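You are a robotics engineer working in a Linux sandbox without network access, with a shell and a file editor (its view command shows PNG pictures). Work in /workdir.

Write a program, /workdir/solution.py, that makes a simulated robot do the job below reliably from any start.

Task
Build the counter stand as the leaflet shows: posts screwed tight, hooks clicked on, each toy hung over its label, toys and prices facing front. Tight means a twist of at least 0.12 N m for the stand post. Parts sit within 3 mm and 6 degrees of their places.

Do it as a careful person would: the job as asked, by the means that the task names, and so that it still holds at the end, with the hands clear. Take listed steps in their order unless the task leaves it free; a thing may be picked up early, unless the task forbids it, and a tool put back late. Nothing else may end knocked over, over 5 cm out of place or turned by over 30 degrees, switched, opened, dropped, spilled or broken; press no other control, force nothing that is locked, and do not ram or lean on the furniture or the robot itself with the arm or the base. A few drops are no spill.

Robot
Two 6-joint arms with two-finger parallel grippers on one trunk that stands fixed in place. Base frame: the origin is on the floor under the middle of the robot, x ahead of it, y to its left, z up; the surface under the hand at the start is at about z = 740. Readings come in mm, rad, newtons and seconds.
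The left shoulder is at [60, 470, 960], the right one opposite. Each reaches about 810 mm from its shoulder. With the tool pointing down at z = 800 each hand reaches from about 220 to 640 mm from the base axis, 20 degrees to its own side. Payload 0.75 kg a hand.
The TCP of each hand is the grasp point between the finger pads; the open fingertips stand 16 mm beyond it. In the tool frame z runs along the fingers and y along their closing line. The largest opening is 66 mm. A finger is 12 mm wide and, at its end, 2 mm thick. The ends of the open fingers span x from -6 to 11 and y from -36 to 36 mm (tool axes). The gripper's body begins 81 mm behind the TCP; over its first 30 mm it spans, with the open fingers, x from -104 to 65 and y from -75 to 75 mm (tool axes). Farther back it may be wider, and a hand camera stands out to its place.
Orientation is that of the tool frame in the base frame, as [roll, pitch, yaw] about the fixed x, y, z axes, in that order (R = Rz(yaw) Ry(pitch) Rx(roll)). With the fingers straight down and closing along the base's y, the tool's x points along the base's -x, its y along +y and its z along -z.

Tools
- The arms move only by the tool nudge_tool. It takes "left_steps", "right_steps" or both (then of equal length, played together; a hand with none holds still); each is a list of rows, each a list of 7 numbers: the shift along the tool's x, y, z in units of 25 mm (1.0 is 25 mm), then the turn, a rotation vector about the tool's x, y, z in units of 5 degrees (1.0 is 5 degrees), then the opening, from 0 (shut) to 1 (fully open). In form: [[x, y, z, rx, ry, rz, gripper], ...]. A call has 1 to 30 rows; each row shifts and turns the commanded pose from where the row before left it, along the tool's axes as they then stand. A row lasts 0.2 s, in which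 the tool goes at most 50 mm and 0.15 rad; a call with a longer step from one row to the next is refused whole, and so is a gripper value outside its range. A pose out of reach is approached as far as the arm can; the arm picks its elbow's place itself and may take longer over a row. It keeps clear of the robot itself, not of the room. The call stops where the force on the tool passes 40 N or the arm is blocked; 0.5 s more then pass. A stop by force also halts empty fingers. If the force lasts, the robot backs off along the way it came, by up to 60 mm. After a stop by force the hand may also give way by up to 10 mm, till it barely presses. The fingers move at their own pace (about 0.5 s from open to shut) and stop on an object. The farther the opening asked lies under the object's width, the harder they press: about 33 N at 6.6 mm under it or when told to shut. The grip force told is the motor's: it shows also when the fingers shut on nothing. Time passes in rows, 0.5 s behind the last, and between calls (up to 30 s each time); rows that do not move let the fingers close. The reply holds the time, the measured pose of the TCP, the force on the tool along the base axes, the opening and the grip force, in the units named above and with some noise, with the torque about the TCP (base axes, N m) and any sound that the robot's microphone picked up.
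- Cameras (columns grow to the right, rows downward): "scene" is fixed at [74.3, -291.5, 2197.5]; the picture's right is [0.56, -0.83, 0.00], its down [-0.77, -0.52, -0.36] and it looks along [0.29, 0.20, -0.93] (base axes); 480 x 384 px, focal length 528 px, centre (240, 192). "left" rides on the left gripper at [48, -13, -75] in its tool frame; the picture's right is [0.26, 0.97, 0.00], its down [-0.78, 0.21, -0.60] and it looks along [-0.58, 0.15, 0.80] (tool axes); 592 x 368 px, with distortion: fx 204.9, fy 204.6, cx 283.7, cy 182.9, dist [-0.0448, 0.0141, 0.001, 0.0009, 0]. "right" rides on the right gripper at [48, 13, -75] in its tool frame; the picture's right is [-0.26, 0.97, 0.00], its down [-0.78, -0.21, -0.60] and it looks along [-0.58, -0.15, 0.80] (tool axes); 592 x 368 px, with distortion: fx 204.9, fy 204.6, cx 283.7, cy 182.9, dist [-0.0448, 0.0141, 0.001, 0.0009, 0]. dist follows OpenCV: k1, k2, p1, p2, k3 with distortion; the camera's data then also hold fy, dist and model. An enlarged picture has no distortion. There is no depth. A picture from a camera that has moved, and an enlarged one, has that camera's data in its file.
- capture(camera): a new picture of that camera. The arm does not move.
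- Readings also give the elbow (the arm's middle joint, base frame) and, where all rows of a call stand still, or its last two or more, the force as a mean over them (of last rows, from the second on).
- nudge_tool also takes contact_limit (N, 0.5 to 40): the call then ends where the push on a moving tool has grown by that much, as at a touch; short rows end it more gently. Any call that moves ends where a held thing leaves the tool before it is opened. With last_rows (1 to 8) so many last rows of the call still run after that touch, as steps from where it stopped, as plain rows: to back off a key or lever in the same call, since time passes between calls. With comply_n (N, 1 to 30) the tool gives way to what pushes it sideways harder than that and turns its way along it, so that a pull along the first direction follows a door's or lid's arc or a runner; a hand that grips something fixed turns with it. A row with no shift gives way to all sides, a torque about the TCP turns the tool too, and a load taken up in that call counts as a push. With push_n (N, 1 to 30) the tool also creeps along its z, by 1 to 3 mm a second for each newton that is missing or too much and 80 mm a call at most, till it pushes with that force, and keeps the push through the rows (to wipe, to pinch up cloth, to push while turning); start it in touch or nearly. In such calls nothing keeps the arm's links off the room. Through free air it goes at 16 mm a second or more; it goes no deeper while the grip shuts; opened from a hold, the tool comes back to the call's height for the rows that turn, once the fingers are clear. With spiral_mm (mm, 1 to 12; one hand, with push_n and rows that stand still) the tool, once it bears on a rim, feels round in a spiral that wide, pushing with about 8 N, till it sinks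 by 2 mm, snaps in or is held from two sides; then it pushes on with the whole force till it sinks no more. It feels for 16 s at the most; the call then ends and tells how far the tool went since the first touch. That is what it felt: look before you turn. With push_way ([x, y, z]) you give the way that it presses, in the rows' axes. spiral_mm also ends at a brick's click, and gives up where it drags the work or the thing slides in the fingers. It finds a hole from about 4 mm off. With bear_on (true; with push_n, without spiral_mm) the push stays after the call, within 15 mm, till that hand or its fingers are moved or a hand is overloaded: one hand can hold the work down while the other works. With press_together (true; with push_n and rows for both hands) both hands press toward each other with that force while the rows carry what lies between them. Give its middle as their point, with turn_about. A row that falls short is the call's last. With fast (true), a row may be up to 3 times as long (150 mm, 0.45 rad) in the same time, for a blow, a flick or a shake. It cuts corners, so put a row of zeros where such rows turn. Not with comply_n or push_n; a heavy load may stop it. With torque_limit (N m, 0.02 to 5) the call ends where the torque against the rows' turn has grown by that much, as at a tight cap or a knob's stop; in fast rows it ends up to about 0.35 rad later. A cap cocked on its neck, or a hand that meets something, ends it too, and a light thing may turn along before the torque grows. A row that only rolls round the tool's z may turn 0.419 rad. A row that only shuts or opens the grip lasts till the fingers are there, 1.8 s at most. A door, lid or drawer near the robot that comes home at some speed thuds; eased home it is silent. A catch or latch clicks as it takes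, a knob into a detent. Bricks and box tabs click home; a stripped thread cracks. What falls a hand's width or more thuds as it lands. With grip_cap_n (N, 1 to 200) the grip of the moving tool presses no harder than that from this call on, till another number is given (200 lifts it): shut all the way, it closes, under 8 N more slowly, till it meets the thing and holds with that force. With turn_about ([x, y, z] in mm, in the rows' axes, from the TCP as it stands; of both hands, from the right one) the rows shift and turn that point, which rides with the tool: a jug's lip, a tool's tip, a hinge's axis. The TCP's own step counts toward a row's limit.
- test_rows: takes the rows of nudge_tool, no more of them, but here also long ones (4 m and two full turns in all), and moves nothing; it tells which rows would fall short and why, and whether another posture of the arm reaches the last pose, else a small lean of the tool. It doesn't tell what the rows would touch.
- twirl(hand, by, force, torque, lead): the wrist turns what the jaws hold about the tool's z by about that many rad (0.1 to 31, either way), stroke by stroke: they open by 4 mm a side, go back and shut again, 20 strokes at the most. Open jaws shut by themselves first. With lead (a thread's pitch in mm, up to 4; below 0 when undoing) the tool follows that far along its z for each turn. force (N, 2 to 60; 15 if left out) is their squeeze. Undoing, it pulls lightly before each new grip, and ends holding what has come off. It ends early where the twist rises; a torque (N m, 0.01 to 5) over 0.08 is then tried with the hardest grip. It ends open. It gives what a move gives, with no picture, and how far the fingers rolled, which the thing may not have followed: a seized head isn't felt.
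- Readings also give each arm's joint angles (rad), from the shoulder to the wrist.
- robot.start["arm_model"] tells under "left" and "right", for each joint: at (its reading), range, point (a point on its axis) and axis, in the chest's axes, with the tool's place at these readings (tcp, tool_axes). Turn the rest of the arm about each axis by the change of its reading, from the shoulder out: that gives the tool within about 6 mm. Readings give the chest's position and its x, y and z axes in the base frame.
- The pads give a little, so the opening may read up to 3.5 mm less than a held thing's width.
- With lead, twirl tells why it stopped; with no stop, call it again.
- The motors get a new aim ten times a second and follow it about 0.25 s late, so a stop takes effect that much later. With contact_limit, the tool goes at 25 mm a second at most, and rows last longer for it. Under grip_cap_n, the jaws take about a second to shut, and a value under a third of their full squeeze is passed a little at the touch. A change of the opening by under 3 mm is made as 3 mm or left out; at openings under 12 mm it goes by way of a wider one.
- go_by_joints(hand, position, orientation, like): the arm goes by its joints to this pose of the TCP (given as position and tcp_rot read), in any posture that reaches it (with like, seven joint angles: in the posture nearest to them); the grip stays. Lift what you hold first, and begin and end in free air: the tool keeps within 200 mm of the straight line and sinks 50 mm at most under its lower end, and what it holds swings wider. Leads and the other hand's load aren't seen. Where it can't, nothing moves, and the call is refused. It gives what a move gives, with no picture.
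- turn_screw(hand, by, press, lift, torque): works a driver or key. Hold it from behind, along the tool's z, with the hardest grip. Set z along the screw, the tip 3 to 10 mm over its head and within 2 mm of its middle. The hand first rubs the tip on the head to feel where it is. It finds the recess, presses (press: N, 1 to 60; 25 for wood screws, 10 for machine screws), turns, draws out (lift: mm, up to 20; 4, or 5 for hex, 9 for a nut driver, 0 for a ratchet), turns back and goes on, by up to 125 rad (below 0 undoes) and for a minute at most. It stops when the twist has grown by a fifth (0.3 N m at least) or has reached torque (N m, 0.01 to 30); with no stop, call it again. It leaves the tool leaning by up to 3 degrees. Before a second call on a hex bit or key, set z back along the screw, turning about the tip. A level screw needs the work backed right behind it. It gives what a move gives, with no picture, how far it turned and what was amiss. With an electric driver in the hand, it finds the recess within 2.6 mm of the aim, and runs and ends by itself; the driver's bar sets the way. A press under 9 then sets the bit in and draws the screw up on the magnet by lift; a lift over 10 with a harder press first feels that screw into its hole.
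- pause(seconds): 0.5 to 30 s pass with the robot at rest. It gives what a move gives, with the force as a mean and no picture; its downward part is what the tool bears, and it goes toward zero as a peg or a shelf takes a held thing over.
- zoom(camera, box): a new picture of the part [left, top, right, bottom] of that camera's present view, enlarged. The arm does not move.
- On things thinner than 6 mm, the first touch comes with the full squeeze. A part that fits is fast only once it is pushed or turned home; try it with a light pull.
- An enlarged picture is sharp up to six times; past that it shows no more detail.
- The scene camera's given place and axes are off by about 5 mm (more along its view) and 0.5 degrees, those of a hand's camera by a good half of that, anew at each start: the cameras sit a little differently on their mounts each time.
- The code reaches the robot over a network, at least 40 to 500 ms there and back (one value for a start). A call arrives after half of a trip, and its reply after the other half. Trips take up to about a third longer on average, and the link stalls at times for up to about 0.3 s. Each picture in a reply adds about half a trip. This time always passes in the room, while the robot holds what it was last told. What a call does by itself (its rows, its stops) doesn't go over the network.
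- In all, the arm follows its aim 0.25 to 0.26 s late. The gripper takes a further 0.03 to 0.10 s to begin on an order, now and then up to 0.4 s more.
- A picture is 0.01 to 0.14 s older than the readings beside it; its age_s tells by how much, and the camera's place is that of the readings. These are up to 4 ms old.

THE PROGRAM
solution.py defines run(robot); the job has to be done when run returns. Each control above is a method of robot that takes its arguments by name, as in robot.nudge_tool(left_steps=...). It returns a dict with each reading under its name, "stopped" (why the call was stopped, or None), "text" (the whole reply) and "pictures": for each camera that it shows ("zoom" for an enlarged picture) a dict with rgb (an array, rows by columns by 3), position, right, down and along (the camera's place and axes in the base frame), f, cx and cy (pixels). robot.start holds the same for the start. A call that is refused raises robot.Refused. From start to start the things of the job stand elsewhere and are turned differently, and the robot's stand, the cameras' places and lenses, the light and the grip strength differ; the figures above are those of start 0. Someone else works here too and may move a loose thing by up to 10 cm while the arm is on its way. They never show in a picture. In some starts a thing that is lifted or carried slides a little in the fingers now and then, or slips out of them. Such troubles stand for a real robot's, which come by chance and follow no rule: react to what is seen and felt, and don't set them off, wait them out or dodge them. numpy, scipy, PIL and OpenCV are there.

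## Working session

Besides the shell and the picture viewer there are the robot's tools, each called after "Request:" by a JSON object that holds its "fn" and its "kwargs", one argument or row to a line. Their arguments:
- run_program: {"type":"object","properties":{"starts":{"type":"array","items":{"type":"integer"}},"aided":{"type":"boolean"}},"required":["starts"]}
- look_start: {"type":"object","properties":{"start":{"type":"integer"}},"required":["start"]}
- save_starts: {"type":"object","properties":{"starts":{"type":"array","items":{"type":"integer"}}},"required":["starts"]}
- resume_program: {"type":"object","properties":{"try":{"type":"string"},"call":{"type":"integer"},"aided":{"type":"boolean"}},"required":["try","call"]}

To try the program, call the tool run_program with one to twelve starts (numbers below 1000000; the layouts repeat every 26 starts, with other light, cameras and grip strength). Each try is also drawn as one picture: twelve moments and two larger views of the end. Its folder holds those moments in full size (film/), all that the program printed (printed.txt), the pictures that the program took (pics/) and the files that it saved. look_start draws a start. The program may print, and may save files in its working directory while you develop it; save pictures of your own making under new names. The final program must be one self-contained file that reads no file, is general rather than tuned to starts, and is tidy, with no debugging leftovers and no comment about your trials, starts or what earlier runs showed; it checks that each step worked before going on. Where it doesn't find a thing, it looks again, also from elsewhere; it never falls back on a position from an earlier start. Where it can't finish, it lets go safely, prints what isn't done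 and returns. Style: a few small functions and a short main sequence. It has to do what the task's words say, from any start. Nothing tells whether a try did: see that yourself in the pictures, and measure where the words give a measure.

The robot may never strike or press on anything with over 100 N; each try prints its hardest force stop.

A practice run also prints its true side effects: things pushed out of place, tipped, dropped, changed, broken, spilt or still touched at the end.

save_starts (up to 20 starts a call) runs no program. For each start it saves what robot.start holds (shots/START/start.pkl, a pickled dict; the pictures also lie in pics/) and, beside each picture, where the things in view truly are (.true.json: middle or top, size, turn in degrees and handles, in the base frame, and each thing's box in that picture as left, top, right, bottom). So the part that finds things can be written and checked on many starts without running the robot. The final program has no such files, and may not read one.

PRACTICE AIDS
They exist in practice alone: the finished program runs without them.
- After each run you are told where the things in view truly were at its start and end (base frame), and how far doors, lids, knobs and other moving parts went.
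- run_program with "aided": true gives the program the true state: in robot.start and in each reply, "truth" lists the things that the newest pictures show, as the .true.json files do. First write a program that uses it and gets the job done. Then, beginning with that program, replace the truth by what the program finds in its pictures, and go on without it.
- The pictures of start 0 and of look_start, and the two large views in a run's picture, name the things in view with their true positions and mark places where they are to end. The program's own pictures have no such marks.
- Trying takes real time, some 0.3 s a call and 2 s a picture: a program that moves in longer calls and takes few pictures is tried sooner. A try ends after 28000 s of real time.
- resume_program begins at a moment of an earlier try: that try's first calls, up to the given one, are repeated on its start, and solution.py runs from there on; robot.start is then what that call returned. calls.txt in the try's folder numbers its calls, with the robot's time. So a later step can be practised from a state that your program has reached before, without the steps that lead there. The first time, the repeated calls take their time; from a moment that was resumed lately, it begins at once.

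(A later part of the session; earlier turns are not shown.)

```bash
cd /workdir && cat src/50_arm.py src/60_world.py
```

```text
# ------------------------------------------------------------------------------------------------------- the arms

AXES = [2, 1, 1, 2, 1, 2]
LINKS = pose([(0, 0, 0), (0, 0, 0), (59.55, 0, 300), (0, 0, 300), (0, 0, 0), (0, 0, 0), (0, 0, 199.7)])
SPINS = np.pad(np.cross(np.eye(3), np.eye(3)[AXES, None]), [(0, 0), (0, 1), (0, 1)])
LOWEST, HIGHEST = np.array([-2.4, -1.5, 0.55, -3.0, 0.22, -3.0]), np.array([2.4, 1.2, 2.85, 3.0, 2.15, 3.0])
STIFFNESS = np.array([43, 265, 227, 78, 37, 10.4]) * 1000
WEIGHTS = [(1, 7.8, (20, 0, 200)), (2, 4.9, (0, 0, 100)), (3, 3.9, (0, 0, -50)), (5, 6.9, (-9, 0, 91))]
CAMERA_PLACES = {"left": (48.2, -13.0, -74.8), "right": (48.05, 12.55, -75.4)}
WOBBLE = scatter(0.45, 0.08)
WIDEST = 66.0


def bends(joints):
    joints = joints[..., None, None]
    return np.eye(4) + np.sin(joints) * SPINS + (1 - np.cos(joints)) * (SPINS @ SPINS)


def chain(links, joints):
    """The poses of the six links and of the tool."""
    turns, poses = bends(joints), [np.eye(4)]
    for k in range(6):
        poses.append(poses[-1] @ links[k] @ turns[..., k, :, :])
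    return poses[1:] + [poses[-1] @ links[6]]


def joints_for(tool):
    """Joint angles of an ideal arm, elbow up and wrist bent forward, for a tool pose given from its shoulder."""
    x, y, z = np.moveaxis(tool[..., :3, 3] - LINKS[6, 2, 3] * tool[..., :3, 2], -1, 0)
    upper, fore, crook = norm(LINKS[2, :3, 3]), LINKS[3, 2, 3], np.arctan2(LINKS[2, 0, 3], LINKS[2, 2, 3])
    elbow = np.arccos(np.clip((x * x + y * y + z * z - upper ** 2 - fore ** 2) / (2 * upper * fore), -1, 1))
    lean = np.arctan2(np.hypot(x, y), z) - np.arctan2(fore * np.sin(elbow), upper + fore * np.cos(elbow))
    joints = np.stack([np.arctan2(y, x), lean - crook, elbow + crook, 0 * x, 0 * x, 0 * x], -1)
    rest = chain(LINKS, joints)[2][..., :3, :3].swapaxes(-1, -2) @ tool[..., :3, :3]
    joints[..., 3] = np.arctan2(rest[..., 1, 2], rest[..., 0, 2])
    joints[..., 4] = np.arccos(rest[..., 2, 2].clip(-1, 1))
    joints[..., 5] = np.arctan2(rest[..., 2, 1], -rest[..., 2, 0])
    return joints


def levers(links, point):
    """The joints' torques for a unit force at a point and for a unit torque."""
    axes = np.stack([link[..., :3, axis] for link, axis in zip(links, AXES)], -2)
    return np.cross(axes, point[..., None, :] - np.stack([link[..., :3, 3] for link in links[:6]], -2)), axes


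def leeway(joints):
    return np.minimum(joints - LOWEST, HIGHEST - joints).min(-1)


def finger_balls():
    depths, *sides = np.array([(-z, *xs, *ys) for z, xs, ys in FINGER_SECTIONS]).T
    balls, z = [], 14.0
    while z > -75:
        left, right, inner, outer = (np.interp(-z, depths, side) for side in sides)
        r = (outer - inner) / 2
        balls += [(x, inner + r, z, r)
                  for x in np.linspace(left + 0.7 * r, right - 0.7 * r, 2 + int((right - left) / (2 * r + 3)))]
        z -= r + 2
    return np.vstack([balls, np.multiply(balls, [1, -1, 1, 1])])


FINGER_BALLS = finger_balls()
PALM_BALLS = np.array([*((x, y, -92, 19) for x in (-18, 8) for y in range(-63, 64, 21)),
                       *((x, y, z, 20) for x, z in [(51, -85), (45, -105), (-90, -106), (-90, -122), (-60, -108)]
                         for y in both(13)), *((-8, 0, z, 40) for z in (-125, -160, -200))], float)


def hand_balls(width):
    fingers = FINGER_BALLS + np.sign(FINGER_BALLS) * [0, 0.5, 0, 0] * np.asarray(width)[..., None, None]
    return np.concatenate([fingers, 0 * fingers[..., :1, :] + PALM_BALLS], -2)


def hand_shapes(tool, width):
    return [(PALM, tool)] + [(finger, tool @ pose(y * Y)) for finger, y in zip(FINGERS, both(width / 2))]


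def moved(transform, balls):
    centres = apply(transform, balls[..., :3])
    return np.concatenate([centres, 0 * centres[..., :1] + balls[..., 3:]], -1)


def clearance(balls, obstacles, enough=30.0):
    """For each set of balls, its least distance from the obstacles (shape, pose), but no more than `enough`."""
    flat = balls.reshape(-1, 4)
    gaps, columns = np.full(len(flat), enough), flat.T.copy()
    reach = columns[3] + enough
    for shape, placed in obstacles:
        axes = placed[:3, :3]
        middle, half = axes @ shape.middle + placed[:3, 3], abs(axes) @ (shape.high - shape.middle)
        near = np.flatnonzero(abs(columns[2] - middle[2]) < reach + half[2])
        for k in (1, 0):
            near = near[abs(columns[k, near] - middle[k]) < reach[near] + half[k]]
        if len(near):
            found = shape.distance((flat[near, :3] - placed[:3, 3]) @ axes) - flat[near, 3]
            gaps[near] = np.minimum(gaps[near], found)
    return gaps.reshape(balls.shape[:-1]).min(-1)


class Camera(Frame):
    def __init__(self, belief, name, data, arm=None):
        self.name, self.arm, self.told = name, arm, camera_pose(data)
        self.focal, self.centre = data["f"], np.array([data["cx"], data["cy"]])
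        self.size = np.array(data["rgb"].shape[1::-1])
        if arm:
            self.told = pose(CAMERA_PLACES[name], turn_of(inv(arm.tool.pose) @ self.told))
        super().__init__(belief, arm and arm.tool, self.told, scatter(2.5, 0.3) if arm else scatter((5, 5, 10), 0.5))

    def covers(self, point):
        x, y, z = apply(inv(self.pose), point)
        return (np.abs([x, y]) * self.focal < 0.65 * self.size * z).all()


class Arm:
    """An arm whose true geometry is learnt from pictures, and whose sag and stiction are learnt as it moves."""

    def __init__(self, world, side):
        self.world, self.side, self.sign = world, side, 1 if side == "left" else -1
        self.shoulder = pose((60, 470 * self.sign, 960))
        self.links = [Frame(world.belief, None, self.shoulder, scatter(7, (0.4, 0.4, 1)))]
        for link, axis, offset in zip(LINKS[1:], AXES[1:], (0.7, 0.7, 3, 3, 3)):
            cov = scatter(1, 0.2 + offset * np.eye(3)[axis])
            self.links.append(Frame(world.belief, self.links[-1], link, cov))
        self.tool = Frame(world.belief, self.links[-1], LINKS[6], WOBBLE)
        self.read(world.robot.start)
        self.camera = Camera(world.belief, side, world.robot.start["pictures"][side], self)
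        self.aim, self.astray, self.goal = self.reading, True, self.joints
        self.opening, self.held = WIDEST, None
        self.give = np.array([[0, -1.5, -1, 0, 0, 0], [0, -2.4, -2.7, -13, -7, 0], [4.5, 11, 6.7, 2, 2, 5]]).T / 1000
        self.give_cov = np.eye(3) * (abs(self.give[:, None]) / 4 + [0.002, 0, 0]) ** 2

    def read(self, reply):
        turn = Rotation.from_euler("xyz", reply[self.side + "_tcp_rot"]).as_rotvec()
        self.reading, self.width = pose(reply[self.side + "_position"], turn), reply[self.side + "_width"]
        self.force, self.moment = (np.array(reply[self.side + name]) for name in ("_wrist_force", "_moment"))
        self.bend_to(self.reading)

    def bend_to(self, reading):
        self.joints = joints_for(inv(self.shoulder) @ reading)
        for link, bend in zip(self.links, bends(self.joints)):
            link.joint = bend

    @property
    def other(self):
        return next(arm for arm in self.world.arms if arm is not self)

    def poses(self, joints):
        return chain([frame.local for frame in (*self.links, self.tool)], joints)

    def solve(self, tool):
        """Joint angles for true tool poses; those out of reach come out with no leeway."""
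        back = inv(self.links[0].local)
        joints = ideal = joints_for(back @ tool)
        for _ in range(3):
            joints = (joints + ideal - joints_for(back @ self.poses(joints)[6]) + np.pi) % (2 * np.pi) - np.pi
        return np.where(leeway(ideal)[..., None] > -0.12, joints, ideal)

    def shapes(self, joints=None, width=None):
        links = self.poses(self.joints if joints is None else joints)
        hand = hand_shapes(links[6], self.width if width is None else width)
        return [(UPPER_ARM, links[1]), (FOREARM, links[3])] + hand

    def room(self, joints, obstacles, width=None, load=None):
        """How far the arm, and the balls of a load in its tool, stay from the obstacles and from the arm itself."""
        links = self.poses(joints)
        hand = moved(links[6], hand_balls(self.width if width is None else width))
        if load is not None:
            hand = np.concatenate([moved(links[6], load), hand], -2)
        fore = moved(links[3], np.array([(0, 0, z, 40) for z in range(-300, 0, 50)]))
        inside = (hand[..., :-3, :3] - links[3][..., None, :3, 3]) @ links[3][..., :3, :3] - FOREARM.middle
        own = (abs(inside) - FOREARM.high + FOREARM.middle).max(-1) - hand[..., :-3, 3] + 20
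        return np.minimum(clearance(np.concatenate([hand, fore], -2), obstacles), own.min(-1))

    def effort(self, steps, obstacles, widths, least=0.8):
        """How awkward it is for the tool to pass through these poses in turn; infinite where it cannot."""
        joints = self.solve(np.array(steps))
        ease, swing = leeway(joints).min(0), abs(np.diff(joints, axis=0)).max((0, -1))
        able, gaps = (ease > 0) & (swing < 0.9), np.zeros(ease.shape)
        if able.any():
            gaps[able] = self.room(joints[:, able], obstacles, np.broadcast_to(widths, able.shape)[able]).min(0)
        return np.where(gaps > least, 3 * np.exp(-ease.clip(0) / 0.2) + swing + 4 * np.exp((least - gaps) / 3), np.inf)

    def load(self):
        return moved(self.held.local, self.held.balls) if self.held else None

    def give_terms(self, joints, ways):
        links = chain(LINKS, joints)
        gravity = sum(-weight * levers(links, apply(links[k], point))[0][..., 2] * (np.arange(6) <= k)
                      for k, weight, point in WEIGHTS) / 1000
        return np.stack(np.broadcast_arrays(1.0, gravity, ways), -1)

    def command(self, joints, ways=0.0):
        """What the motors have to be told for joints that move these ways to get to these angles."""
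        return joints + (self.give * self.give_terms(joints, ways)).sum(-1)

    def play(self, commands, **options):
        aims = [self.aim]
        for aim in self.shoulder @ chain(LINKS, commands)[6]:
            aims.extend(line(aims[-1], aim, 49)[1:])
        steps = inv(aims[:-1]) @ np.array(aims[1:])
        rows = np.c_[steps[:, :3, 3] / 25, turn_of(steps) / (5 * DEG), np.full(len(steps), self.opening / WIDEST)]
        for some in np.array_split(rows, 1 + (len(rows) - 1) // 30):
            self.send(some.tolist(), **options)
        self.aim = aims[-1]

    def send(self, rows, **options):
        reply = self.world.call("nudge_tool", **{self.side + "_steps": rows}, **options)
        if reply["stopped"]:
            self.aim, self.astray, self.goal = self.reading, True, self.joints
            raise Mishap(reply["stopped"])

    def grip(self, opening, **options):
        self.opening = float(np.clip(opening, 0, WIDEST))
        self.send([[0.0] * 6 + [self.opening / WIDEST]], **options)

    def follow(self, path, pace=40.0, push=0.0, free=True, **options):
        """Goes along a path of joint angles at `pace` mm a row. `push` is added to the motors' aims at its end."""
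        path = np.vstack([np.linspace(a, b, 16) for a, b in itertools.pairwise(path)])
        tools = chain(LINKS, path)[6]
        steps = twist_of(inv(tools[:-1]) @ tools[1:])
        lengths = np.max([norm(steps[:, :3], axis=1), 330 * norm(steps[:, 3:], axis=1),
                          200 * abs(np.diff(path, axis=0)).max(1)], 0) + 1e-6
        gone = np.cumsum(lengths) - lengths / 2
        rows = np.r_[0, np.cumsum(lengths / np.minimum(pace, 10 + np.minimum(gone, gone[-1] - gone)))]
        times = np.linspace(0, rows[-1], 2 + int(rows[-1]))
        joints = np.array([np.interp(times, rows, column) for column in path.T]).T
        ways = np.tanh(np.diff(joints, axis=0) / 0.0003)
        commands = self.command(np.vstack([joints, joints[[-1] * 3]]), np.vstack([ways[0], ways, ways[[-1, -1]], 0 * ways[0]]))
        commands[-4:] += push
        self.play(commands, **options)
        self.goal = joints[-1]
        self.arrive(norm(joints[-1] - joints[0]), ways[-1], free)

    def arrive(self, distance, ways, free):
        """Forgets what held only for the last posture, and learns from where the joints came to rest."""
        kept = np.exp(-distance / 0.8)
        self.tool.local = LINKS[6] @ screw(kept * twist_of(inv(LINKS[6]) @ self.tool.local))
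        self.tool.fade(kept)
        self.tool.loosen((1 - kept ** 2) * WOBBLE)
        self.give_cov[:, 0, 0] += (1 - kept ** 2) * 0.0015 ** 2 + 0.0004 ** 2
        if free:
            terms = self.give_terms(self.goal, ways)
            shared = (self.give_cov @ terms[..., None])[..., 0]
            gain = shared * (abs(ways) > 0.8)[:, None] / ((shared * terms).sum(1) + 0.0025 ** 2)[:, None]
            self.give += gain * (self.goal - self.joints).clip(-0.02, 0.02)[:, None]
            self.give_cov -= gain[..., None] * shared[:, None]

    def glide(self, tool, pace=12.0, **options):
        """Moves the tool along a straight line."""
        path = self.solve(line(self.tool.pose, tool, 10))
        if leeway(path).min() < -0.03 or abs(np.diff(path, axis=0)).max() > 0.5:
            raise Mishap(f"the {self.side} arm cannot follow a straight line here")
        self.follow(path, pace, **options)

    def settle(self, tool, point=(0, 0, 0), within=1.2):
        """Brings the tool, in free air, to a pose near by, until the given point of it is there."""
        for _ in range(5):
            miss = inv(tool) @ self.tool.pose
            if norm(apply(miss, point) - point, axis=-1).max() < within and norm(turn_of(miss)) < within / 120:
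                return
            self.glide(tool)
            within *= 1.1

    def route(self, goal):
        """A short clear path of joint angles to the goal, found on a road map that grows as needed."""
        obstacles, load = self.world.obstacles(self), self.load()
        ends = np.array([self.joints, goal])
        tools, gaps = self.poses(ends)[6], self.room(ends, obstacles, load=load)

        def is_clear(joints):
            away = norm(self.poses(joints)[6][:, None, :3, 3] - tools[:, :3, 3], axis=2)
            needed = np.minimum(np.minimum(gaps - 1, 0.7 * gaps) + 0.2 * (away - 30).clip(0), 25).min(1)
            return self.room(joints, obstacles, load=load) > needed

        nodes, checked = ends, {}
        for spread in (0, 0.5, 1, 1, 1.5, 2, 3):
            shifts = RANDOM.normal(0, 50 * spread, (10, 1, 3)) + np.linspace(40, 220, 10)[:, None, None] * Z
            between = ends[0] + RANDOM.random((12, 1)) * (ends[1] - ends[0]) - [0, 0.4 * spread, 0, 0, 0, 0]
            new = np.vstack([self.solve((pose(shifts[::1 if spread else 3]) @ tools).reshape(-1, 4, 4)),
                             between + RANDOM.normal(0, 0.3 * spread, between.shape)][:2 if spread else 1])
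            new = new[leeway(new) > 0]
            nodes = np.vstack([nodes, new[is_clear(new)]]) if len(new) else nodes
            lengths = norm((nodes[:, None] - nodes) * [600, 600, 450, 200, 250, 150], axis=2) + 30
            for _ in range(60):
                for edge in [edge for edge in checked if not checked[edge]]:
                    lengths[edge] = lengths[edge[::-1]] = 0
                before, way = dijkstra(lengths, indices=1, return_predecessors=True)[1], [0]
                while before[way[-1]] >= 0:
                    way.append(before[way[-1]])
                if len(way) == 1:
                    break
                for a, b in itertools.pairwise(way):
                    if (a, b) not in checked:
                        checked[a, b] = is_clear(np.linspace(nodes[a], nodes[b], int(lengths[a, b] / 22) + 3)).all()
                    if not checked[a, b]:
                        break
                else:
                    return nodes[way]
        raise Mishap(f"no clear way for the {self.side} arm")

    def park(self):
        goal = self.solve(facing((210, 600 * self.sign, 1120), -Z, Y))
        if abs(goal - self.joints).max() > 0.1:
            self.travel(goal)

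    def travel(self, goal, opening=None):
        """Goes through free air to the given joint angles."""
        if opening is not None and abs(opening - self.opening) > 1:
            self.grip(opening)
        if self.astray:
            command = self.command(self.joints)
            self.aim, self.astray = self.shoulder @ chain(LINKS, command)[6], False
            like = np.insert(command * np.where(np.equal(AXES, 2), -self.sign, 1), 2, 0)
            self.world.call("go_by_joints", hand=self.side, position=self.aim[:3, 3].tolist(), like=like.tolist(),
                            orientation=Rotation.from_matrix(self.aim[:3, :3]).as_euler("xyz").tolist())
        self.follow(self.route(goal))
# ------------------------------------------------------------------------------------------------------- the world

class World:
    """The robot and all that is known about the table."""

    def __init__(self, robot):
        self.robot, self.belief, self.bodies, self.heard = robot, Belief(), [], ""
        self.arms = [Arm(self, side) for side in ("left", "right")]
        self.scene = Camera(self.belief, "scene", robot.start["pictures"]["scene"])

    def call(self, control, **arguments):
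        try:
            reply = getattr(self.robot, control)(**arguments)
        except self.robot.Refused as refusal:
            raise Mishap(str(refusal)) from refusal
        if "left_position" in reply:
            self.heard += reply["text"]
            for arm in self.arms:
                arm.read(reply)
        return reply

    def things(self, *without):
        return [(body.shape, body.pose) for body in self.bodies if body.known and body not in without]

    def obstacles(self, arm, *without, alone=False):
        fixed = [(shape, np.eye(4)) for shape in ROOM] + self.things(arm.held, *without)
        return fixed if alone else fixed + arm.other.shapes()

    def screens(self, camera, *without):
        arms = [part for arm in self.arms for part in arm.shapes() if arm is not camera.arm or part[0] is not PALM]
        return [(ROOM[1], np.eye(4))] + self.things(*without) + arms

    def snap(self, camera, centre, radius):
        """An enlarged picture of what lies within `radius` of `centre`."""
        seen = apply(inv(camera.pose), centre)
        depth = max(seen[2], 10)
        share = np.clip(radius * camera.focal * norm(seen) / depth ** 2 / camera.size[1], 1 / 12, 1 / 2)
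        half = camera.size * share
        return self.zoom(camera, np.clip(seen[:2] / depth * camera.focal + camera.centre, half, camera.size - half), half)

    def zoom(self, camera, pixel, half):
        data = self.call("zoom", camera=camera.name, box=np.r_[pixel - half, pixel + half].tolist())["pictures"]["zoom"]
        if camera.arm:
            camera.arm.bend_to(camera_pose(data) @ inv(camera.told))
        return Picture(data)

    def measure(self, camera, picture, body, screens=None, least=0.55):
        """Fits a body to a fresh picture and, if it is there, takes its pose in."""
        expected, cov, jacobian = body.seen_from(camera)
        about = adjoint(pose(body.shape.middle))
        cov = 1.5 * cov + about @ scatter(0.7, 0.25) @ about.T
        back = inv(camera.pose)
        screens = [(shape, back @ placed) for shape, placed in (self.screens(camera, body) if screens is None else screens)]
        fit = picture.fit(body.shape, expected, cov, screens)
        if fit.share < least or fit.surprise > 30:
            return False
        self.belief.update(jacobian, fit.weight, (fit.weight + inv(cov)) @ twist_of(inv(expected) @ fit.pose))
        return True

    def look(self, camera, centre, radius, *bodies):
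        picture = self.snap(camera, centre, radius)
        return [self.measure(camera, picture, body) for body in bodies]

    def view(self, arm, spots, wanted, distance=250.0):
        """Brings an arm's camera to where it sees the spots, from about the wanted direction and distance."""
        centre, count = spots.mean(0), 1500
        ways = unit(unit(wanted) + RANDOM.normal(0, 1, (count, 3)) * RANDOM.random((count, 1)))
        distances = distance * np.exp(RANDOM.normal(0.1, 0.3, count))
        eyes = centre + ways * distances[:, None]
        cameras = facing(eyes, -ways, RANDOM.normal(0, 1, (count, 3))) @ pose(turn=RANDOM.normal(-0.3 * X, (0.08, 0.2, 0), (count, 3)))
        joints = arm.solve(cameras @ inv(arm.camera.local))
        costs = 3 * norm(ways - unit(wanted), axis=1) + 2 * abs(np.log(distances / distance))
        costs += 0.4 * norm(joints - arm.joints, axis=1)
        order = [k for k in np.argsort(costs) if leeway(joints[k]) > 0.05][:240]
        obstacles = self.obstacles(arm)
        screens = [part for part in obstacles if part[0].distance(apply(inv(part[1]), spots)).min() > 7]
        for some in np.array_split(order, 1 + len(order) // 20) if order else []:
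            for k in some[arm.room(joints[some], obstacles, WIDEST) > 28]:
                if hidden(spots, eyes[k], screens).mean() < 0.25:
                    return arm.travel(joints[k]), arm.grip(WIDEST)
        raise Mishap(f"the {arm.side} camera finds no place to look from")
```

```bash
cd /workdir && cat src/65_survey.py src/70_kinds.py src/80_handling.py; cat build.py dev/dbg.py dev/x.py dev/e1.py
```

```text
# ------------------------------------------------------------------------------------------ searching the table

class PlanView(Picture):
    """A stretch of the table as a camera would see it looking straight down, stitched at 1 mm a pixel."""

    def __init__(self, world, camera, low, high):
        self.camera, self.low, self.high = facing(camera.pose[:3, 3], -Z, -X), np.array(low), np.array(high)
        size = (self.high - self.low)[::-1].astype(int)
        on_table = np.array([[0, -1, high[0]], [-1, 0, high[1]], [0, 0, TABLE], [0, 0, 1]])
        total = np.zeros((*size[::-1], 4), "f4")
        for spot in self.tiles(260):
            if camera.covers(spot):
                picture = world.snap(camera, spot, 195)
                weight = np.outer(*(np.hanning(count) for count in picture.size[::-1]))[..., None] ** 2
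                lens = np.r_[np.c_[np.eye(2) * picture.focal, picture.centre], [Z]]
                total += cv2.warpPerspective(np.dstack([picture.rgb * weight, weight]).astype("f4"),
                                             lens @ inv(camera.pose)[:3] @ on_table, size,
                                             flags=cv2.WARP_INVERSE_MAP | cv2.INTER_LINEAR)
        x, y, z = np.r_[high, TABLE] - self.camera[:3, 3]
        super().__init__({"rgb": (total[..., :3] / (total[..., 3:] + 1e-20)).astype("u1"), "f": -z, "cx": y + 0.5,
                          "cy": x + 0.5})

    def tiles(self, side):
        return box(*(np.linspace(low, high, 1 + 2 * int(np.ceil((high - low) / side)))[1::2]
                     for low, high in zip(self.low, self.high)), [TABLE])
# ------------------------------------------------------------------------------------------- how parts are handled

BACK = pose(-45 * Z)
TIGHT = 0.12


def pinches(point, closing, ahead, tilts, width, cost=0.0, depth=8.0):
    """Grips (tool pose, width, cost) whose tips reach `depth` mm past a point, tilted about the closing line."""
    return [(facing(point, apply(pose(turn=tilt * DEG * closing), ahead), side * closing)
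             @ pose((-3.5, 0, depth - 15.5)), width, cost) for tilt in tilts for side in both(1)]


def opening_for(width):
    return np.minimum(width + 13, WIDEST)


class Kind:
    """A sort of part: its grips, its `way` into its seat, the `spots` that meet the seat, and its symmetry."""

    def __init__(self, shape, grips, way, spots, turns=1, leans=(0,)):
        self.shape, self.balls, self.way, self.spots = shape, shape.balls(9), way, np.array(spots, float)
        self.turns = pose(turn=np.arange(turns)[:, None] * 2 * np.pi / turns * Z)
        self.leans = np.array(leans) * DEG
        tools, widths, costs = (np.array(column) for column in zip(*grips))
        hands = moved(tools @ pose(-Z * [[[0]], [[15]], [[30]]]), hand_balls(opening_for(widths)))
        kept = clearance(hands, [(shape, np.eye(4))]).min(0) > 1.5
        self.grips, self.widths, self.costs = self.turns[:, None] @ tools[kept], widths[kept], costs[kept]

    def handover_costs(self, grip, width):
        """For each grip of a second hand, how near it comes to the hand that has the given grip."""
        giver = [part for back in (0, 20, 45) for part in hand_shapes(grip @ pose(-back * Z), opening_for(width))]
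        hands = moved(np.array([self.grips, self.grips @ pose(-25 * Z)]), hand_balls(opening_for(self.widths)))
        gaps = clearance(hands, giver + hand_shapes(grip, width), 16).min(0)
        return np.where(gaps > 5, 6 - gaps / 8 + self.costs, np.inf)

    def handovers(self):
        return np.array([self.handover_costs(*grip).min(0) for grip in zip(self.grips[0], self.widths)])


class Part(Body):
    """A body that belongs at the pose `seat` of another body, its `host`."""

    def __init__(self, belief, name, kind, host=None, seat=None):
        super().__init__(belief, name, kind.shape)
        self.kind, self.balls, self.host, self.seat = kind, kind.balls, host, seat

    def way(self, run_up=0):
        """The poses by which the part goes into its seat, after one that lies `run_up` mm before them."""
        steps = self.kind.way
        if run_up:
            steps = np.array([pose(run_up * unit(steps[0, :3, 3] - steps[1, :3, 3])) @ steps[0], *steps])
        return self.host.pose @ steps @ self.seat

    def misfit(self):
        error = inv(self.host.pose @ self.seat @ self.kind.turns) @ self.pose
        error = error[norm(turn_of(error), axis=1).argmin()]
        return (apply(self.pose, self.kind.spots) - apply(self.pose @ inv(error), self.kind.spots)) @ self.host.pose[:3, :3], turn_of(error) / DEG


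def post_grips():
    for z, width, cost in ((50, 20, 0.5), (120, 20, 0), (185, 12, 2)):
        yield from pinches(z * Z, Y, X, (-30, 0, 20, 35, 50, 60), width, cost, 12)
    yield from pinches(13 * Z, Y, X, (30, 36, 42), 28, 4, 6)


def bar_grips():
    for x in (-85, -42, -18, 0, 18, 42, 85):
        yield from pinches((x, -11.75, 12), Y, -Z, (-45, -38, -20, 0, 20, 38, 45), 3.5, abs(x) / 30, 7)
    for x, side in itertools.product((-85, -42, 0, 42, 85), both(1)):
        yield from pinches((x, -11.75, 11), Z, side * Y, (-35, 0, 35), 22, 1 + abs(x) / 60)


def header_grips():
    for x in range(-100, 101, 25):
        yield from pinches((x, 0, 48), Y, -Z, (0, 20, 32, 42), 4, abs(x) / 30, 13)
    for x in (-50, 0, 50):
        yield from pinches((x, 0, 30), Z, Y, (-35, 0, 35), 60, 4, 6)


def hook_grips():
    for roll in range(-100, 101, 25):
        closing, ahead = apply(pose(turn=roll * DEG * Y), [X, -Z])
        for y in (-30, -56):
            yield from pinches((0, y, 11.8), closing, ahead, (-40, -20, 0, 20, 40), 3, abs(roll) / 100 - y / 60, 7)
    yield from pinches((0, -81.3, 22), Y, -Z, (-90, -45, 0, 45, 90), 2.7, 2, 5)
    yield from pinches((0, 0, -6), X, -Z, range(-180, 1, 30), 24, 1, 6)


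def card_grips():
    for side in both(1):
        for x, z, tilts, cost in ((26, 47, range(-15, 106, 15), 0), (26, 32, (60, 90, 120), 0),
                                  (30, -49, range(75, 196, 30), 1)):
            yield from pinches((side * x, 0, z), side * Y, -Z, tilts, 1.6, cost, 7 - 2 * cost)
    yield from pinches((0, -12, -13), X, Y, (-40, 0, 40), 46, 4, 7)


def price_grips():
    for x in (-15, 0, 15):
        yield from pinches((x, 0, 15), Y, -Z, range(-100, 101, 20), 11, abs(x) / 15, 7)
    yield from pinches((0, 0, 15), X, -Z, range(-180, 180, 30), 52, 1.5, 3)


def drop_way(*heights):
    return pose(np.outer(heights, Z))


POSTS = Kind(POST, post_grips(), drop_way(17, 3), [(0, 0, 0)], turns=18)
BARS = Kind(BAR, bar_grips(), drop_way(82, 62, 30, 0), [(x, 0, 0) for x in STUDS])
HEADERS = Kind(HEADER, header_grips(), drop_way(33, 14, 0), [(x, 0, 0) for x in STUDS], turns=2)
HOOKS = Kind(HOOK, hook_grips(), drop_way(24, 10, 0), [(0, 0, -15)])
PRICES = Kind(PRICE, price_grips(), drop_way(20, 8, 0), [(0, 0, 0)])
CARDS = Kind(CARD, card_grips(), pose([(0, -46, 8), (0, -38, 8), (0, -28, 3), (0, 0, 3), (0, 0, 1)]), [(0, 0, 43)],
             leans=(0, -20, 20, -35, 35, -45, 45))
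# --------------------------------------------------------------------------------- picking, handing over, setting in

def pick_costs(arm, part):
    """The cost of each grip on a part that lies on the table, by lean, turn and grip, and the tool poses."""
    kind = part.kind
    leans = pose(8 * Z, kind.leans[:, None, None, None] * X) @ pose(-8 * Z)
    tools = part.pose @ kind.grips @ leans
    openings = opening_for(kind.widths + 16 * abs(kind.leans)[:, None, None])
    costs = arm.effort([tools @ BACK, tools @ pose(-20 * Z), tools, pose(40 * Z) @ tools],
                       arm.world.obstacles(arm, part, alone=True), openings)
    return costs + kind.costs + 2 * abs(kind.leans)[:, None, None], tools


def seat_costs(arm, part, grips, widths):
    """The cost of setting a part into its seat with each of some grips."""
    tools = [step @ grips for step in part.way(25)]
    return arm.effort(tools + [tools[-1] @ BACK], arm.world.obstacles(arm, part, alone=True), opening_for(widths))


def costs_to_go(world, part):
    """For each arm and grip, the least cost of getting the part into its seat, by handovers if need be."""
    kind = part.kind
    costs = {arm: seat_costs(arm, part, kind.grips, kind.widths).min(0) + kind.costs for arm in world.arms}
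    for _ in range(3):
        costs = {arm: np.minimum(costs[arm], (kind.handovers + costs[arm.other]).min(1)) for arm in world.arms}
    return costs


def reach_for(arm, part, grip, opening):
    """Brings the open fingers round a part, looking at it on the way."""
    world = arm.world
    arm.travel(arm.solve(part.pose @ grip @ BACK), opening)
    for back in (45, 18):
        arm.settle(part.pose @ grip @ pose(-back * Z), within=back / 12)
        if not world.look(arm.camera, (part.pose @ grip)[:3, 3], 75, part)[0] and back == 45:
            raise Mishap(f"the {part.name} is not where it was")
    arm.settle(part.pose @ grip, within=1.8)


def close_on(arm, part, grip, width):
    arm.grip(0)
    if not max(width - 3.5, 0.25) < arm.width < width + 7:
        raise Mishap(f"the fingers missed the {part.name}")
    part.put(arm.tool, inv(grip), scatter((2.5, 1, 2.5), (3, 4, 3)), arm.tool.pose)
    arm.held = part


def let_go(arm, width=0):
    arm.grip(opening_for(width or arm.width + 1))
    arm.held = None
    arm.glide(arm.tool.pose @ BACK, free=False)


def pick(world, part):
    kind, later = part.kind, costs_to_go(world, part)
    costs, tools = zip(*(pick_costs(arm, part) for arm in world.arms))
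    costs = np.array([cost + later[arm] for cost, arm in zip(costs, world.arms)])
    side, lean, turn, grip = np.unravel_index(costs.argmin(), costs.shape)
    note('PICK', part.name, side, lean, turn, grip, costs.min(), later[world.arms[side]][grip], np.isfinite(costs).sum())  # DEV
    if costs.min() == np.inf:
        raise Mishap(f"no hand gets at the {part.name}")
    arm, angle = world.arms[side], kind.leans[lean]
    arm.other.park()
    reach_for(arm, part, inv(part.pose) @ tools[side][lean, turn, grip], opening_for(kind.widths[grip] + 16 * abs(angle)))
    if angle:
        arm.glide(arm.tool.pose @ pose(50 * abs(angle) * np.sign(arm.tool.pose[2, 1]) * Y))
    close_on(arm, part, kind.grips[turn, grip], kind.widths[grip])
    arm.glide(pose(40 * Z) @ arm.tool.pose, free=False)
    return arm


def meeting(giver, part, grip, width):
    """The giver's joint angles at which the other hand best takes the part with this grip, and the cost."""
    taker, count = giver.other, 2500
    places = RANDOM.uniform((300, -160, 860), (520, 160, 1120), (count, 3))
    gives = facing(places, RANDOM.normal((0.3, -giver.sign, -0.3), 0.6, (count, 3)), RANDOM.normal(0, 1, (count, 3)))
    takes = gives @ part.local @ grip
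    ease = np.minimum(leeway(giver.solve(gives)), leeway(taker.solve(takes)))
    gives, takes = (tools[np.argsort(-ease)[:250]] for tools in (gives, takes))
    obstacles = giver.world.obstacles(giver, alone=True)
    costs = giver.effort([gives, gives @ BACK], obstacles, giver.width, 22) + gives[:, 2, 3] / 100
    costs += taker.effort([takes, takes @ BACK], obstacles, width, 22)
    costs += np.where(clearance(moved(gives, giver.load()), obstacles) > 22, 0, np.inf)
    costs += norm(giver.solve(gives) - giver.joints, axis=1) / 4
    return giver.solve(gives[costs.argmin()]), costs.min()


def hand_over(giver, part):
    world, taker, kind = giver.world, giver.other, part.kind
    costs = kind.handover_costs(inv(part.local), giver.width) + costs_to_go(world, part)[taker]
    options = []
    for turn, grip in zip(*np.unravel_index(np.argsort(costs, axis=None)[:12], costs.shape)):
        joints, cost = meeting(giver, part, kind.grips[turn, grip], kind.widths[grip])
        options.append((cost + costs[turn, grip], joints, kind.grips[turn, grip], kind.widths[grip]))
    cost, joints, grip, width = min(options, key=lambda option: option[0])
    note('HANDOVER', part.name, costs.min(), np.array([o[0] for o in options]))  # DEV
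    if cost == np.inf:
        raise Mishap(f"the {part.name} cannot be handed over")
    taker.park()
    giver.travel(joints)
    examine(giver, part, [part.middle], -(part.pose @ grip)[:3, 2])
    reach_for(taker, part, grip, opening_for(width))
    close_on(taker, part, inv(part.pose) @ taker.tool.pose, width)
    let_go(giver)
    return taker


def examine(arm, part, spots, way, *others):
    """Measures how a part, which may have slid, lies in the fingers, and where other things near it are."""
    world = arm.world
    part.loosen(scatter((3, 0.3, 3), (1, 6, 1)), arm.tool.pose)
    world.view(arm.other, np.array(spots), way, 120 + part.shape.radius)
    seen = [world.look(camera, part.middle, part.shape.radius + 25, part, *others)[0]
            for camera in (arm.other.camera, arm.camera)]
    if not any(seen):
        raise Mishap(f"the {part.name} does not show in the fingers")


def set_in(arm, part, mates):
    """Carries the held part to its seat, lines it up by sight and slides it home."""
    world, kind = arm.world, part.kind
    while True:
        costs = seat_costs(arm, part, kind.turns @ inv(part.local), arm.width)
        note('SEAT', costs.min())  # DEV
        if costs.min() < np.inf:
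            break
        arm = hand_over(arm, part)
    turn = kind.turns[costs.argmin()]
    arm.other.park()
    arm.travel(arm.solve(part.way(25)[0] @ turn @ inv(part.local)))
    front = -world.base.pose[:3, 1]
    examine(arm, part, apply(part.way()[0], kind.spots), front + [0, -0.7 * arm.sign, 0.4], *mates)
    for _ in range(2):
        for spot, camera in itertools.product(apply(part.pose, kind.spots), (arm.other.camera, arm.camera, world.scene)):
            world.look(camera, spot, 70, part, *mates)
        arm.settle(part.way()[0] @ turn @ inv(part.local), apply(part.local, kind.spots))
    for step in part.way()[1:]:
        arm.glide(step @ turn @ inv(part.local), 5, free=False)
        part.loosen(scatter((1, 0.3, 1), (1, 2, 1)), arm.tool.pose)
        world.base.loosen(scatter((1, 1, 0), (0, 0, 0.3)))
        world.look(arm.other.camera, part.middle, part.shape.radius + 25, part, *mates)
        note('STEP', *[m.round(1).tolist() for m in part.misfit()], arm.force)  # DEV
    return arm


def longest_swing(arm, post, width):
    """Tool poses, given from the base, of the longest clockwise swing round a post where it is so wide."""
    orbit = post.seat @ pose(turn=-np.arange(0, 720, 6)[:, None, None] * DEG * Z) @ POSTS.grips[0, POSTS.widths == width]
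    tools, obstacles = post.host.pose @ orbit, arm.world.obstacles(arm, post, alone=True)
    fine = arm.effort([tools[:-1], tools[1:], tools[1:] @ BACK], obstacles, opening_for(width), 3) < np.inf
    runs = np.array(list(itertools.accumulate(fine, lambda run, good: (run + 1) * good, initial=0 * fine[0])))
    end, grip = np.unravel_index(runs.argmax(), runs.shape)
    note('SWING', runs.max(0) * 6)  # DEV
    return orbit[end + 1 - runs.max():end + 1, grip][:45]


def twist(arm, post, width, bits):
    """Turns a post, at most so many bits, until the fingers slip on it. Returns the twist then felt, in N m."""
    world, base, felt = arm.world, post.host, []
    swing = longest_swing(arm, post, width)
    if len(swing) < 4:
        return 0.0
    stroke = np.array_split(np.arange(1, len(swing)), 1 + len(swing) // 7)
    arm.travel(arm.solve(base.pose @ swing[0] @ BACK), opening_for(width))
    for bit in itertools.islice(itertools.cycle(stroke), bits):
        if arm.opening:
            if felt and bit[0] == 1:
                arm.follow(arm.solve(base.pose @ swing[::-1]))
            arm.settle(base.pose @ swing[bit[0] - 1], within=1.8)
            arm.grip(0)
        arm.follow(np.vstack([arm.goal, arm.solve(base.pose @ swing[bit])]), 25, free=False)
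        felt.append(arm.moment[2])
        note('FELT', arm.width, felt[-1], np.mean(felt[-8:]).round(2))  # DEV
        if bit is stroke[-1] or arm.width < width - 1.6 or sum(felt[-3:]) > 0.27:
            arm.grip(opening_for(width))
            base.loosen(scatter((2, 2, 0), (0, 0, 1)), post.pose)
            world.look(world.scene, base.middle, 200, base)
        if sum(felt[-8:]) > 8 * TIGHT:
            break
    let_go(arm, width)
    return np.mean(felt[-8:])


def press(arm, part, point, forces):
    """Pushes a point of a part straight down with the shut fingertips."""
    world = arm.world
    ways = [pose(point, yaw * DEG * Z) @ grip for yaw in (0, 90) for grip, _, _ in pinches(0 * Z, Y, -Z, range(-45, 46, 15), 0, 0, 0)]
    ways = np.array([pose(point) @ pose(turn=lean * DEG * way[:3, 0] * [1, 1, 0]) @ pose(-np.array(point)) @ way for way in ways for lean in (-25, 0, 25)])
    tools = part.pose @ ways
    costs = arm.effort([pose(40 * Z) @ tools, pose(7 * Z) @ tools], world.obstacles(arm, alone=True), 0) + 8 * (1 + tools[:, 2, 2])
    way = ways[costs.argmin()]
    note('PRESS', costs.min(), way[:3, :3].T.round(2).tolist())  # DEV
    arm.travel(arm.solve(pose(40 * Z) @ part.pose @ way))
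    arm.grip(0)
    arm.settle(pose(8 * Z) @ part.pose @ way)
    world.look(arm.camera, apply(part.pose, point), 70, part)
    arm.settle(pose(8 * Z) @ part.pose @ way)
    tool = part.pose @ way
    lever = levers(arm.poses(arm.solve(tool)), apply(part.pose, point))[0]
    for force in forces:
        arm.glide(tool, 5, free=False, push=-force * lever[:, 2] / STIFFNESS)
        part.loosen(scatter(1, 1)); world.look(arm.other.camera, part.middle, 80, part.host, part); note('PUSH', force, arm.force, part.misfit())  # DEV
    arm.glide(pose(40 * Z) @ tool, free=False)
import glob,sys
parts=[open(f).read().rstrip('\n') for f in sorted(glob.glob('/workdir/src/*.py'))]
code='\n\n\n'.join(parts)+'\n'
open('/workdir/dev/sol.py','w').write(code)
extra=''.join('\n\n'+open('/workdir/dev/'+f+'.py').read() for f in sys.argv[1:])
open('/workdir/solution.py','w').write(code+extra)
# ---- development harness (appended by build.py)
import pickle, os, time, sys, types, io
np.set_printoptions(precision=2, suppress=True, linewidth=220)
cv2.setNumThreads(1)
class DBG: n = 0; t = 0; name = ''; k = 0; log = None; world = None
def note(*a):
    if DBG.log is None: DBG.log = open('log.txt', 'w'); os.makedirs('fits', exist_ok=True)
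    print('[%d %.0fs c%.0f]' % (DBG.n, DBG.t, time.process_time()), *a, file=DBG.log, flush=True)
def draw(pic, items, screens=(), im=None):
    im = pic.rgb[:, :, ::-1].copy() if im is None else im
    for shape, T, col in items:
        P, _ = pic.outline(shape, T, screens, 300)
        for u in pic.project(apply(T, P)): cv2.circle(im, (int(u[0] * 8), int(u[1] * 8)), 6, col, -1, cv2.LINE_AA, 3)
    return im
def _wrap(cls, name):
    def deco(f):
        old = getattr(cls, name); setattr(cls, name, lambda *a, **k: f(old, *a, **k))
    return deco
@_wrap(World, 'call')
def _(old, self, control, **a):
    DBG.world = self
    r = old(self, control, **a); DBG.n += 1; DBG.t = r.get('t', DBG.t); DBG.reply = r
    if 'truth' in r: DBG.truth = r['truth']
    extra = [l for l in r['text'].split('\n') if not l.startswith(('t:', 'left', 'right', 'chest'))]
    if control != 'zoom' and extra: note('  TEXT', extra)
    return r
@_wrap(World, 'measure')
def _(old, self, camera, picture, body, *a, **k):
    DBG.name = camera.name[0] + '_' + body.name.replace(' ', '_'); before = body.middle
    ok = old(self, camera, picture, body, *a, **k); f = DBG.fit
    note('  fit', DBG.name, 'ok' if ok else 'FAIL', 'share %.2f sur %.1f' % (f.share, f.surprise), 'inno', DBG.inno, 'at', body.middle.round(1))
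    return ok
@_wrap(Picture, 'fit')
def _(old, self, shape, expected, cov, screens):
    f = DBG.fit = old(self, shape, expected, cov, screens); DBG.k += 1
    if DBG.log is None: note('')
    m = pose(shape.middle); DBG.inno = (twist_of(inv(expected @ m) @ f.pose @ m) / [1, 1, 1, DEG, DEG, DEG]).round(1)
    im = draw(self, [(shape, expected, (0, 0, 255)), (shape, f.pose, (0, 255, 0))], screens)
    cv2.putText(im, '%d %s %.2f %.0f' % (DBG.n, DBG.name, f.share, f.surprise), (3, 14), 0, .5, (0, 255, 255), 1)
    cv2.imwrite('fits/%04d_%s.jpg' % (DBG.n, DBG.name), im)
    dump(dict(data=dict(rgb=self.rgb, f=self.focal, cx=self.centre[0] + .5, cy=self.centre[1] + .5), shape=shape, expected=expected, cov=cov, screens=screens, fit=f), 'fits/%04d_%s.pkl' % (DBG.n, DBG.name))
    return f
@_wrap(Arm, 'follow')
def _(old, self, path, *a, **k):
    t = DBG.t; old(self, path, *a, **k)
    note('    move', self.side[0], len(path), '%.1fs' % (DBG.t - t), 'tcp', self.tool.pose[:3, 3].round(1), 'miss', (self.tool.pose - self.poses(self.goal)[6])[:3, 3].round(1), 'dq', ((self.joints - self.goal) * 1e3).round(1), 'F', self.force, 'w', self.width)
def _named():
    G = globals(); out = {}
    for k, v in G.items():
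        if isinstance(v, (Shape, type, types.FunctionType)) and (isinstance(v, Shape) or getattr(v, '__module__', None) == World.__module__): out[k] = v
        elif type(v).__name__ == 'Kind': out[k] = v
        elif isinstance(v, list) and v and isinstance(v[0], Shape): out.update({'%s#%d' % (k, i): x for i, x in enumerate(v)})
    return out
def dump(obj, f):
    ids = {id(v): k for k, v in _named().items()}
    if DBG.world is not None: ids[id(DBG.world.robot)] = '#robot'
    ids.pop(id(None), 0)
    class P(pickle.Pickler):
        def persistent_id(s, o): return ids.get(id(o))
    with open(f, 'wb') as h: P(h).dump(obj)
def undump(f, robot=None):
    names = _named(); names['#robot'] = robot
    class U(pickle.Unpickler):
        def persistent_load(s, k): return names.get(k)
    return U(open(f, 'rb')).load()
def checkpoint(world, tag):
    note('CHECKPOINT', tag); dump((world, DBG.n), 'state_%s.pkl' % tag)
def restore(robot, f):
    world, DBG.n = undump(f, robot); DBG.world = world
    if robot:
        for a in world.arms: a.read(robot.start)
    return world
def shot(w, cam, c, r, name):
    p = w.snap(cam, np.array(c, float), r); cv2.imwrite('%s.png' % name, p.rgb[..., ::-1]); dump((p, cam.pose, [(b.name, b.pose) for b in w.bodies], [a.tool.pose for a in w.arms]), name + '.pkl'); return p
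def upgrade(w):
    w.base = w.by['base'][0]
    for k, kind in dict(post=POSTS, bar=BARS, sign=HEADERS, hook=HOOKS, card=CARDS, holder=PRICES).items():
        for b in w.by[k]: b.__class__ = Part; b.kind = kind; b.balls = kind.balls
def settle_on(w, a, b):
    b.hang_on(b.host); let_go(a); b.loosen(scatter(2, 2), pose(b.middle)); w.base.loosen(scatter((1, 1, 0), (0, 0, .3)))
    for c in (a.other.camera, a.camera): w.look(c, b.middle, b.shape.radius + 30, b.host, b)
    note('SET', b.name, b.misfit())
def from_truth(w, start):
    sys.path.insert(0, '/workdir'); from truthlib import things
    S = {'base': BASE, 'post': POST, 'bar': BAR, 'sign': HEADER, 'hook': HOOK, 'card': CARD, 'holder': PRICE}
    w.by = {}
    for t in things(start):
        k = t['name'].split()[-1]; b = Body(w.belief, k + str(len(w.by.get(k, []))), S[k]); w.by.setdefault(k, []).append(b); w.bodies.append(b)
        R = pose(turn=t['yaw'] * DEG * Z)
        if k == 'card': R = R @ pose(turn=90 * DEG * X)
        if k == 'hook': R = R @ (pose(turn=90 * DEG * Y) if t['tilt'] > 50 else pose(turn=3 * DEG * X))
        T = pose(t['centre']) @ R @ pose(-S[k].middle)
        if k == 'base': T[2, 3] = 740
        b.put(None, T, scatter((2, 2, .1), (.03, .03, 1)) if k in ('base', 'bar', 'sign', 'holder') else scatter(2, 1 if k == 'post' else 3), pose(t['centre'])); b.known = True; b.balls = b.shape.balls(9)
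    b = Body(w.belief, 'postholder', POST_HOLDER); b.put(None, pose((585, 375, 740), 90 * DEG * Z), scatter(1, 1)); b.known = True; w.bodies.append(b)
    b = Body(w.belief, 'leaf', Shape([box((670, 800), (-525, -100), (740, 1030))])); b.known = True; w.bodies.append(b)
    b = Body(w.belief, 'rack', Shape([box((530, 605), (-380, -190), (740, 750)), box((593, 597), (-380, -190), (740, 778))])); b.known = True; w.bodies.append(b)
def calibrate(w):
    base = w.by['base'][0]
    for a in w.arms:
        a.glide(pose(60 * Z) @ a.tool.pose, free=False)
    for a in w.arms:
        a.travel(a.solve(facing((250, 540 * a.sign, 1120), -Z, Y)))
    w.look(w.scene, base.middle, 200, base)
    for a in w.arms:
        tips = Body(w.belief, 'tips', FINGERTIPS); tips.put(a.tool, np.eye(4), scatter(0.1, 0.2))
        for k, way in enumerate([(-.3, .4, 1), (-1, .2, 1), (-.6, 1, .6), (-1, -.3, .5), (0, 0, 1), (-1, .5, .4), (0, 1, 1)]):
            spots = apply(base.pose, box(both(100), both(40), [30]))
            w.view(a, spots, np.multiply(way, [1, a.sign, 1]), 330 if k == 0 else 240)
            w.look(a.camera, base.middle, 230 if k == 0 else 170, base)
            if k in (0, 4): w.measure(a.camera, w.snap(a.camera, a.tool.pose[:3, 3], 45), tips, [(Shape([box((-33, 25), (s * 36, s * 56), (-80, -28)) for s in both(1)]), a.tool.pose)], 0.4)
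        note(a.side, [(twist_of(inv(L) @ f.local) / [1, 1, 1, DEG, DEG, DEG]).round(1) for L, f in zip([a.shoulder, *LINKS[1:6], a.camera.told], [*a.links, a.camera])], a.give.T * 1e3)
        a.travel(a.solve(facing((250, 540 * a.sign, 1120), -Z, Y)))
def run(robot):
    w = World(robot); from_truth(w, 5); calibrate(w); checkpoint(w, 'cal')
    L, R = w.arms
    for a, ks in ((L, ['post', 'card', 'bar']), (R, ['sign', 'holder', 'hook'])):
        for k in ks:
            for b in w.by[k]:
                w.look(w.scene, b.middle, b.shape.radius, b)
                for way in ((-1, 0, 1), (0, a.sign, 1)):
                    w.view(a, b.middle[None], way, 200); w.look(a.camera, b.middle, b.shape.radius * 1.1, b)
        a.travel(a.solve(facing((250, 540 * a.sign, 1120), -Z, Y)))
    checkpoint(w, 'seen')
    out = []
    for a in w.arms[::-1]:
        a.give = np.array([np.zeros(6), [0, -3.3, -2, -16, -10, -60], [5, 10, 5.5, 2.7, 2, 5]]).T / 1000; g = a.give.copy()
        for k in range(36 if a is R else 20):
            while True:
                q = a.solve(facing(RANDOM.uniform((280, -100, 880), (620, 520, 1080)) * [1, a.sign, 1], RANDOM.normal((.3, 0, -1), .5), RANDOM.normal(0, 1, 3)))
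                if leeway(q) > .1 and abs(q - a.joints).max() < 1.3 and a.room(q[None], w.obstacles(a))[0] > 29: break
            a.astray = k < 20; q0 = a.joints; path = a.route(q); a.travel(q); a.give = g.copy()
            out.append((a.side, k, q0, path, q, a.joints, a.force, a.moment, a.give_terms(q, np.sign(q - path[-2]))))
        a.travel(a.solve(facing((250, 540 * a.sign, 1120), -Z, Y)))
    pickle.dump(out, open('servo.pkl', 'wb'))
```

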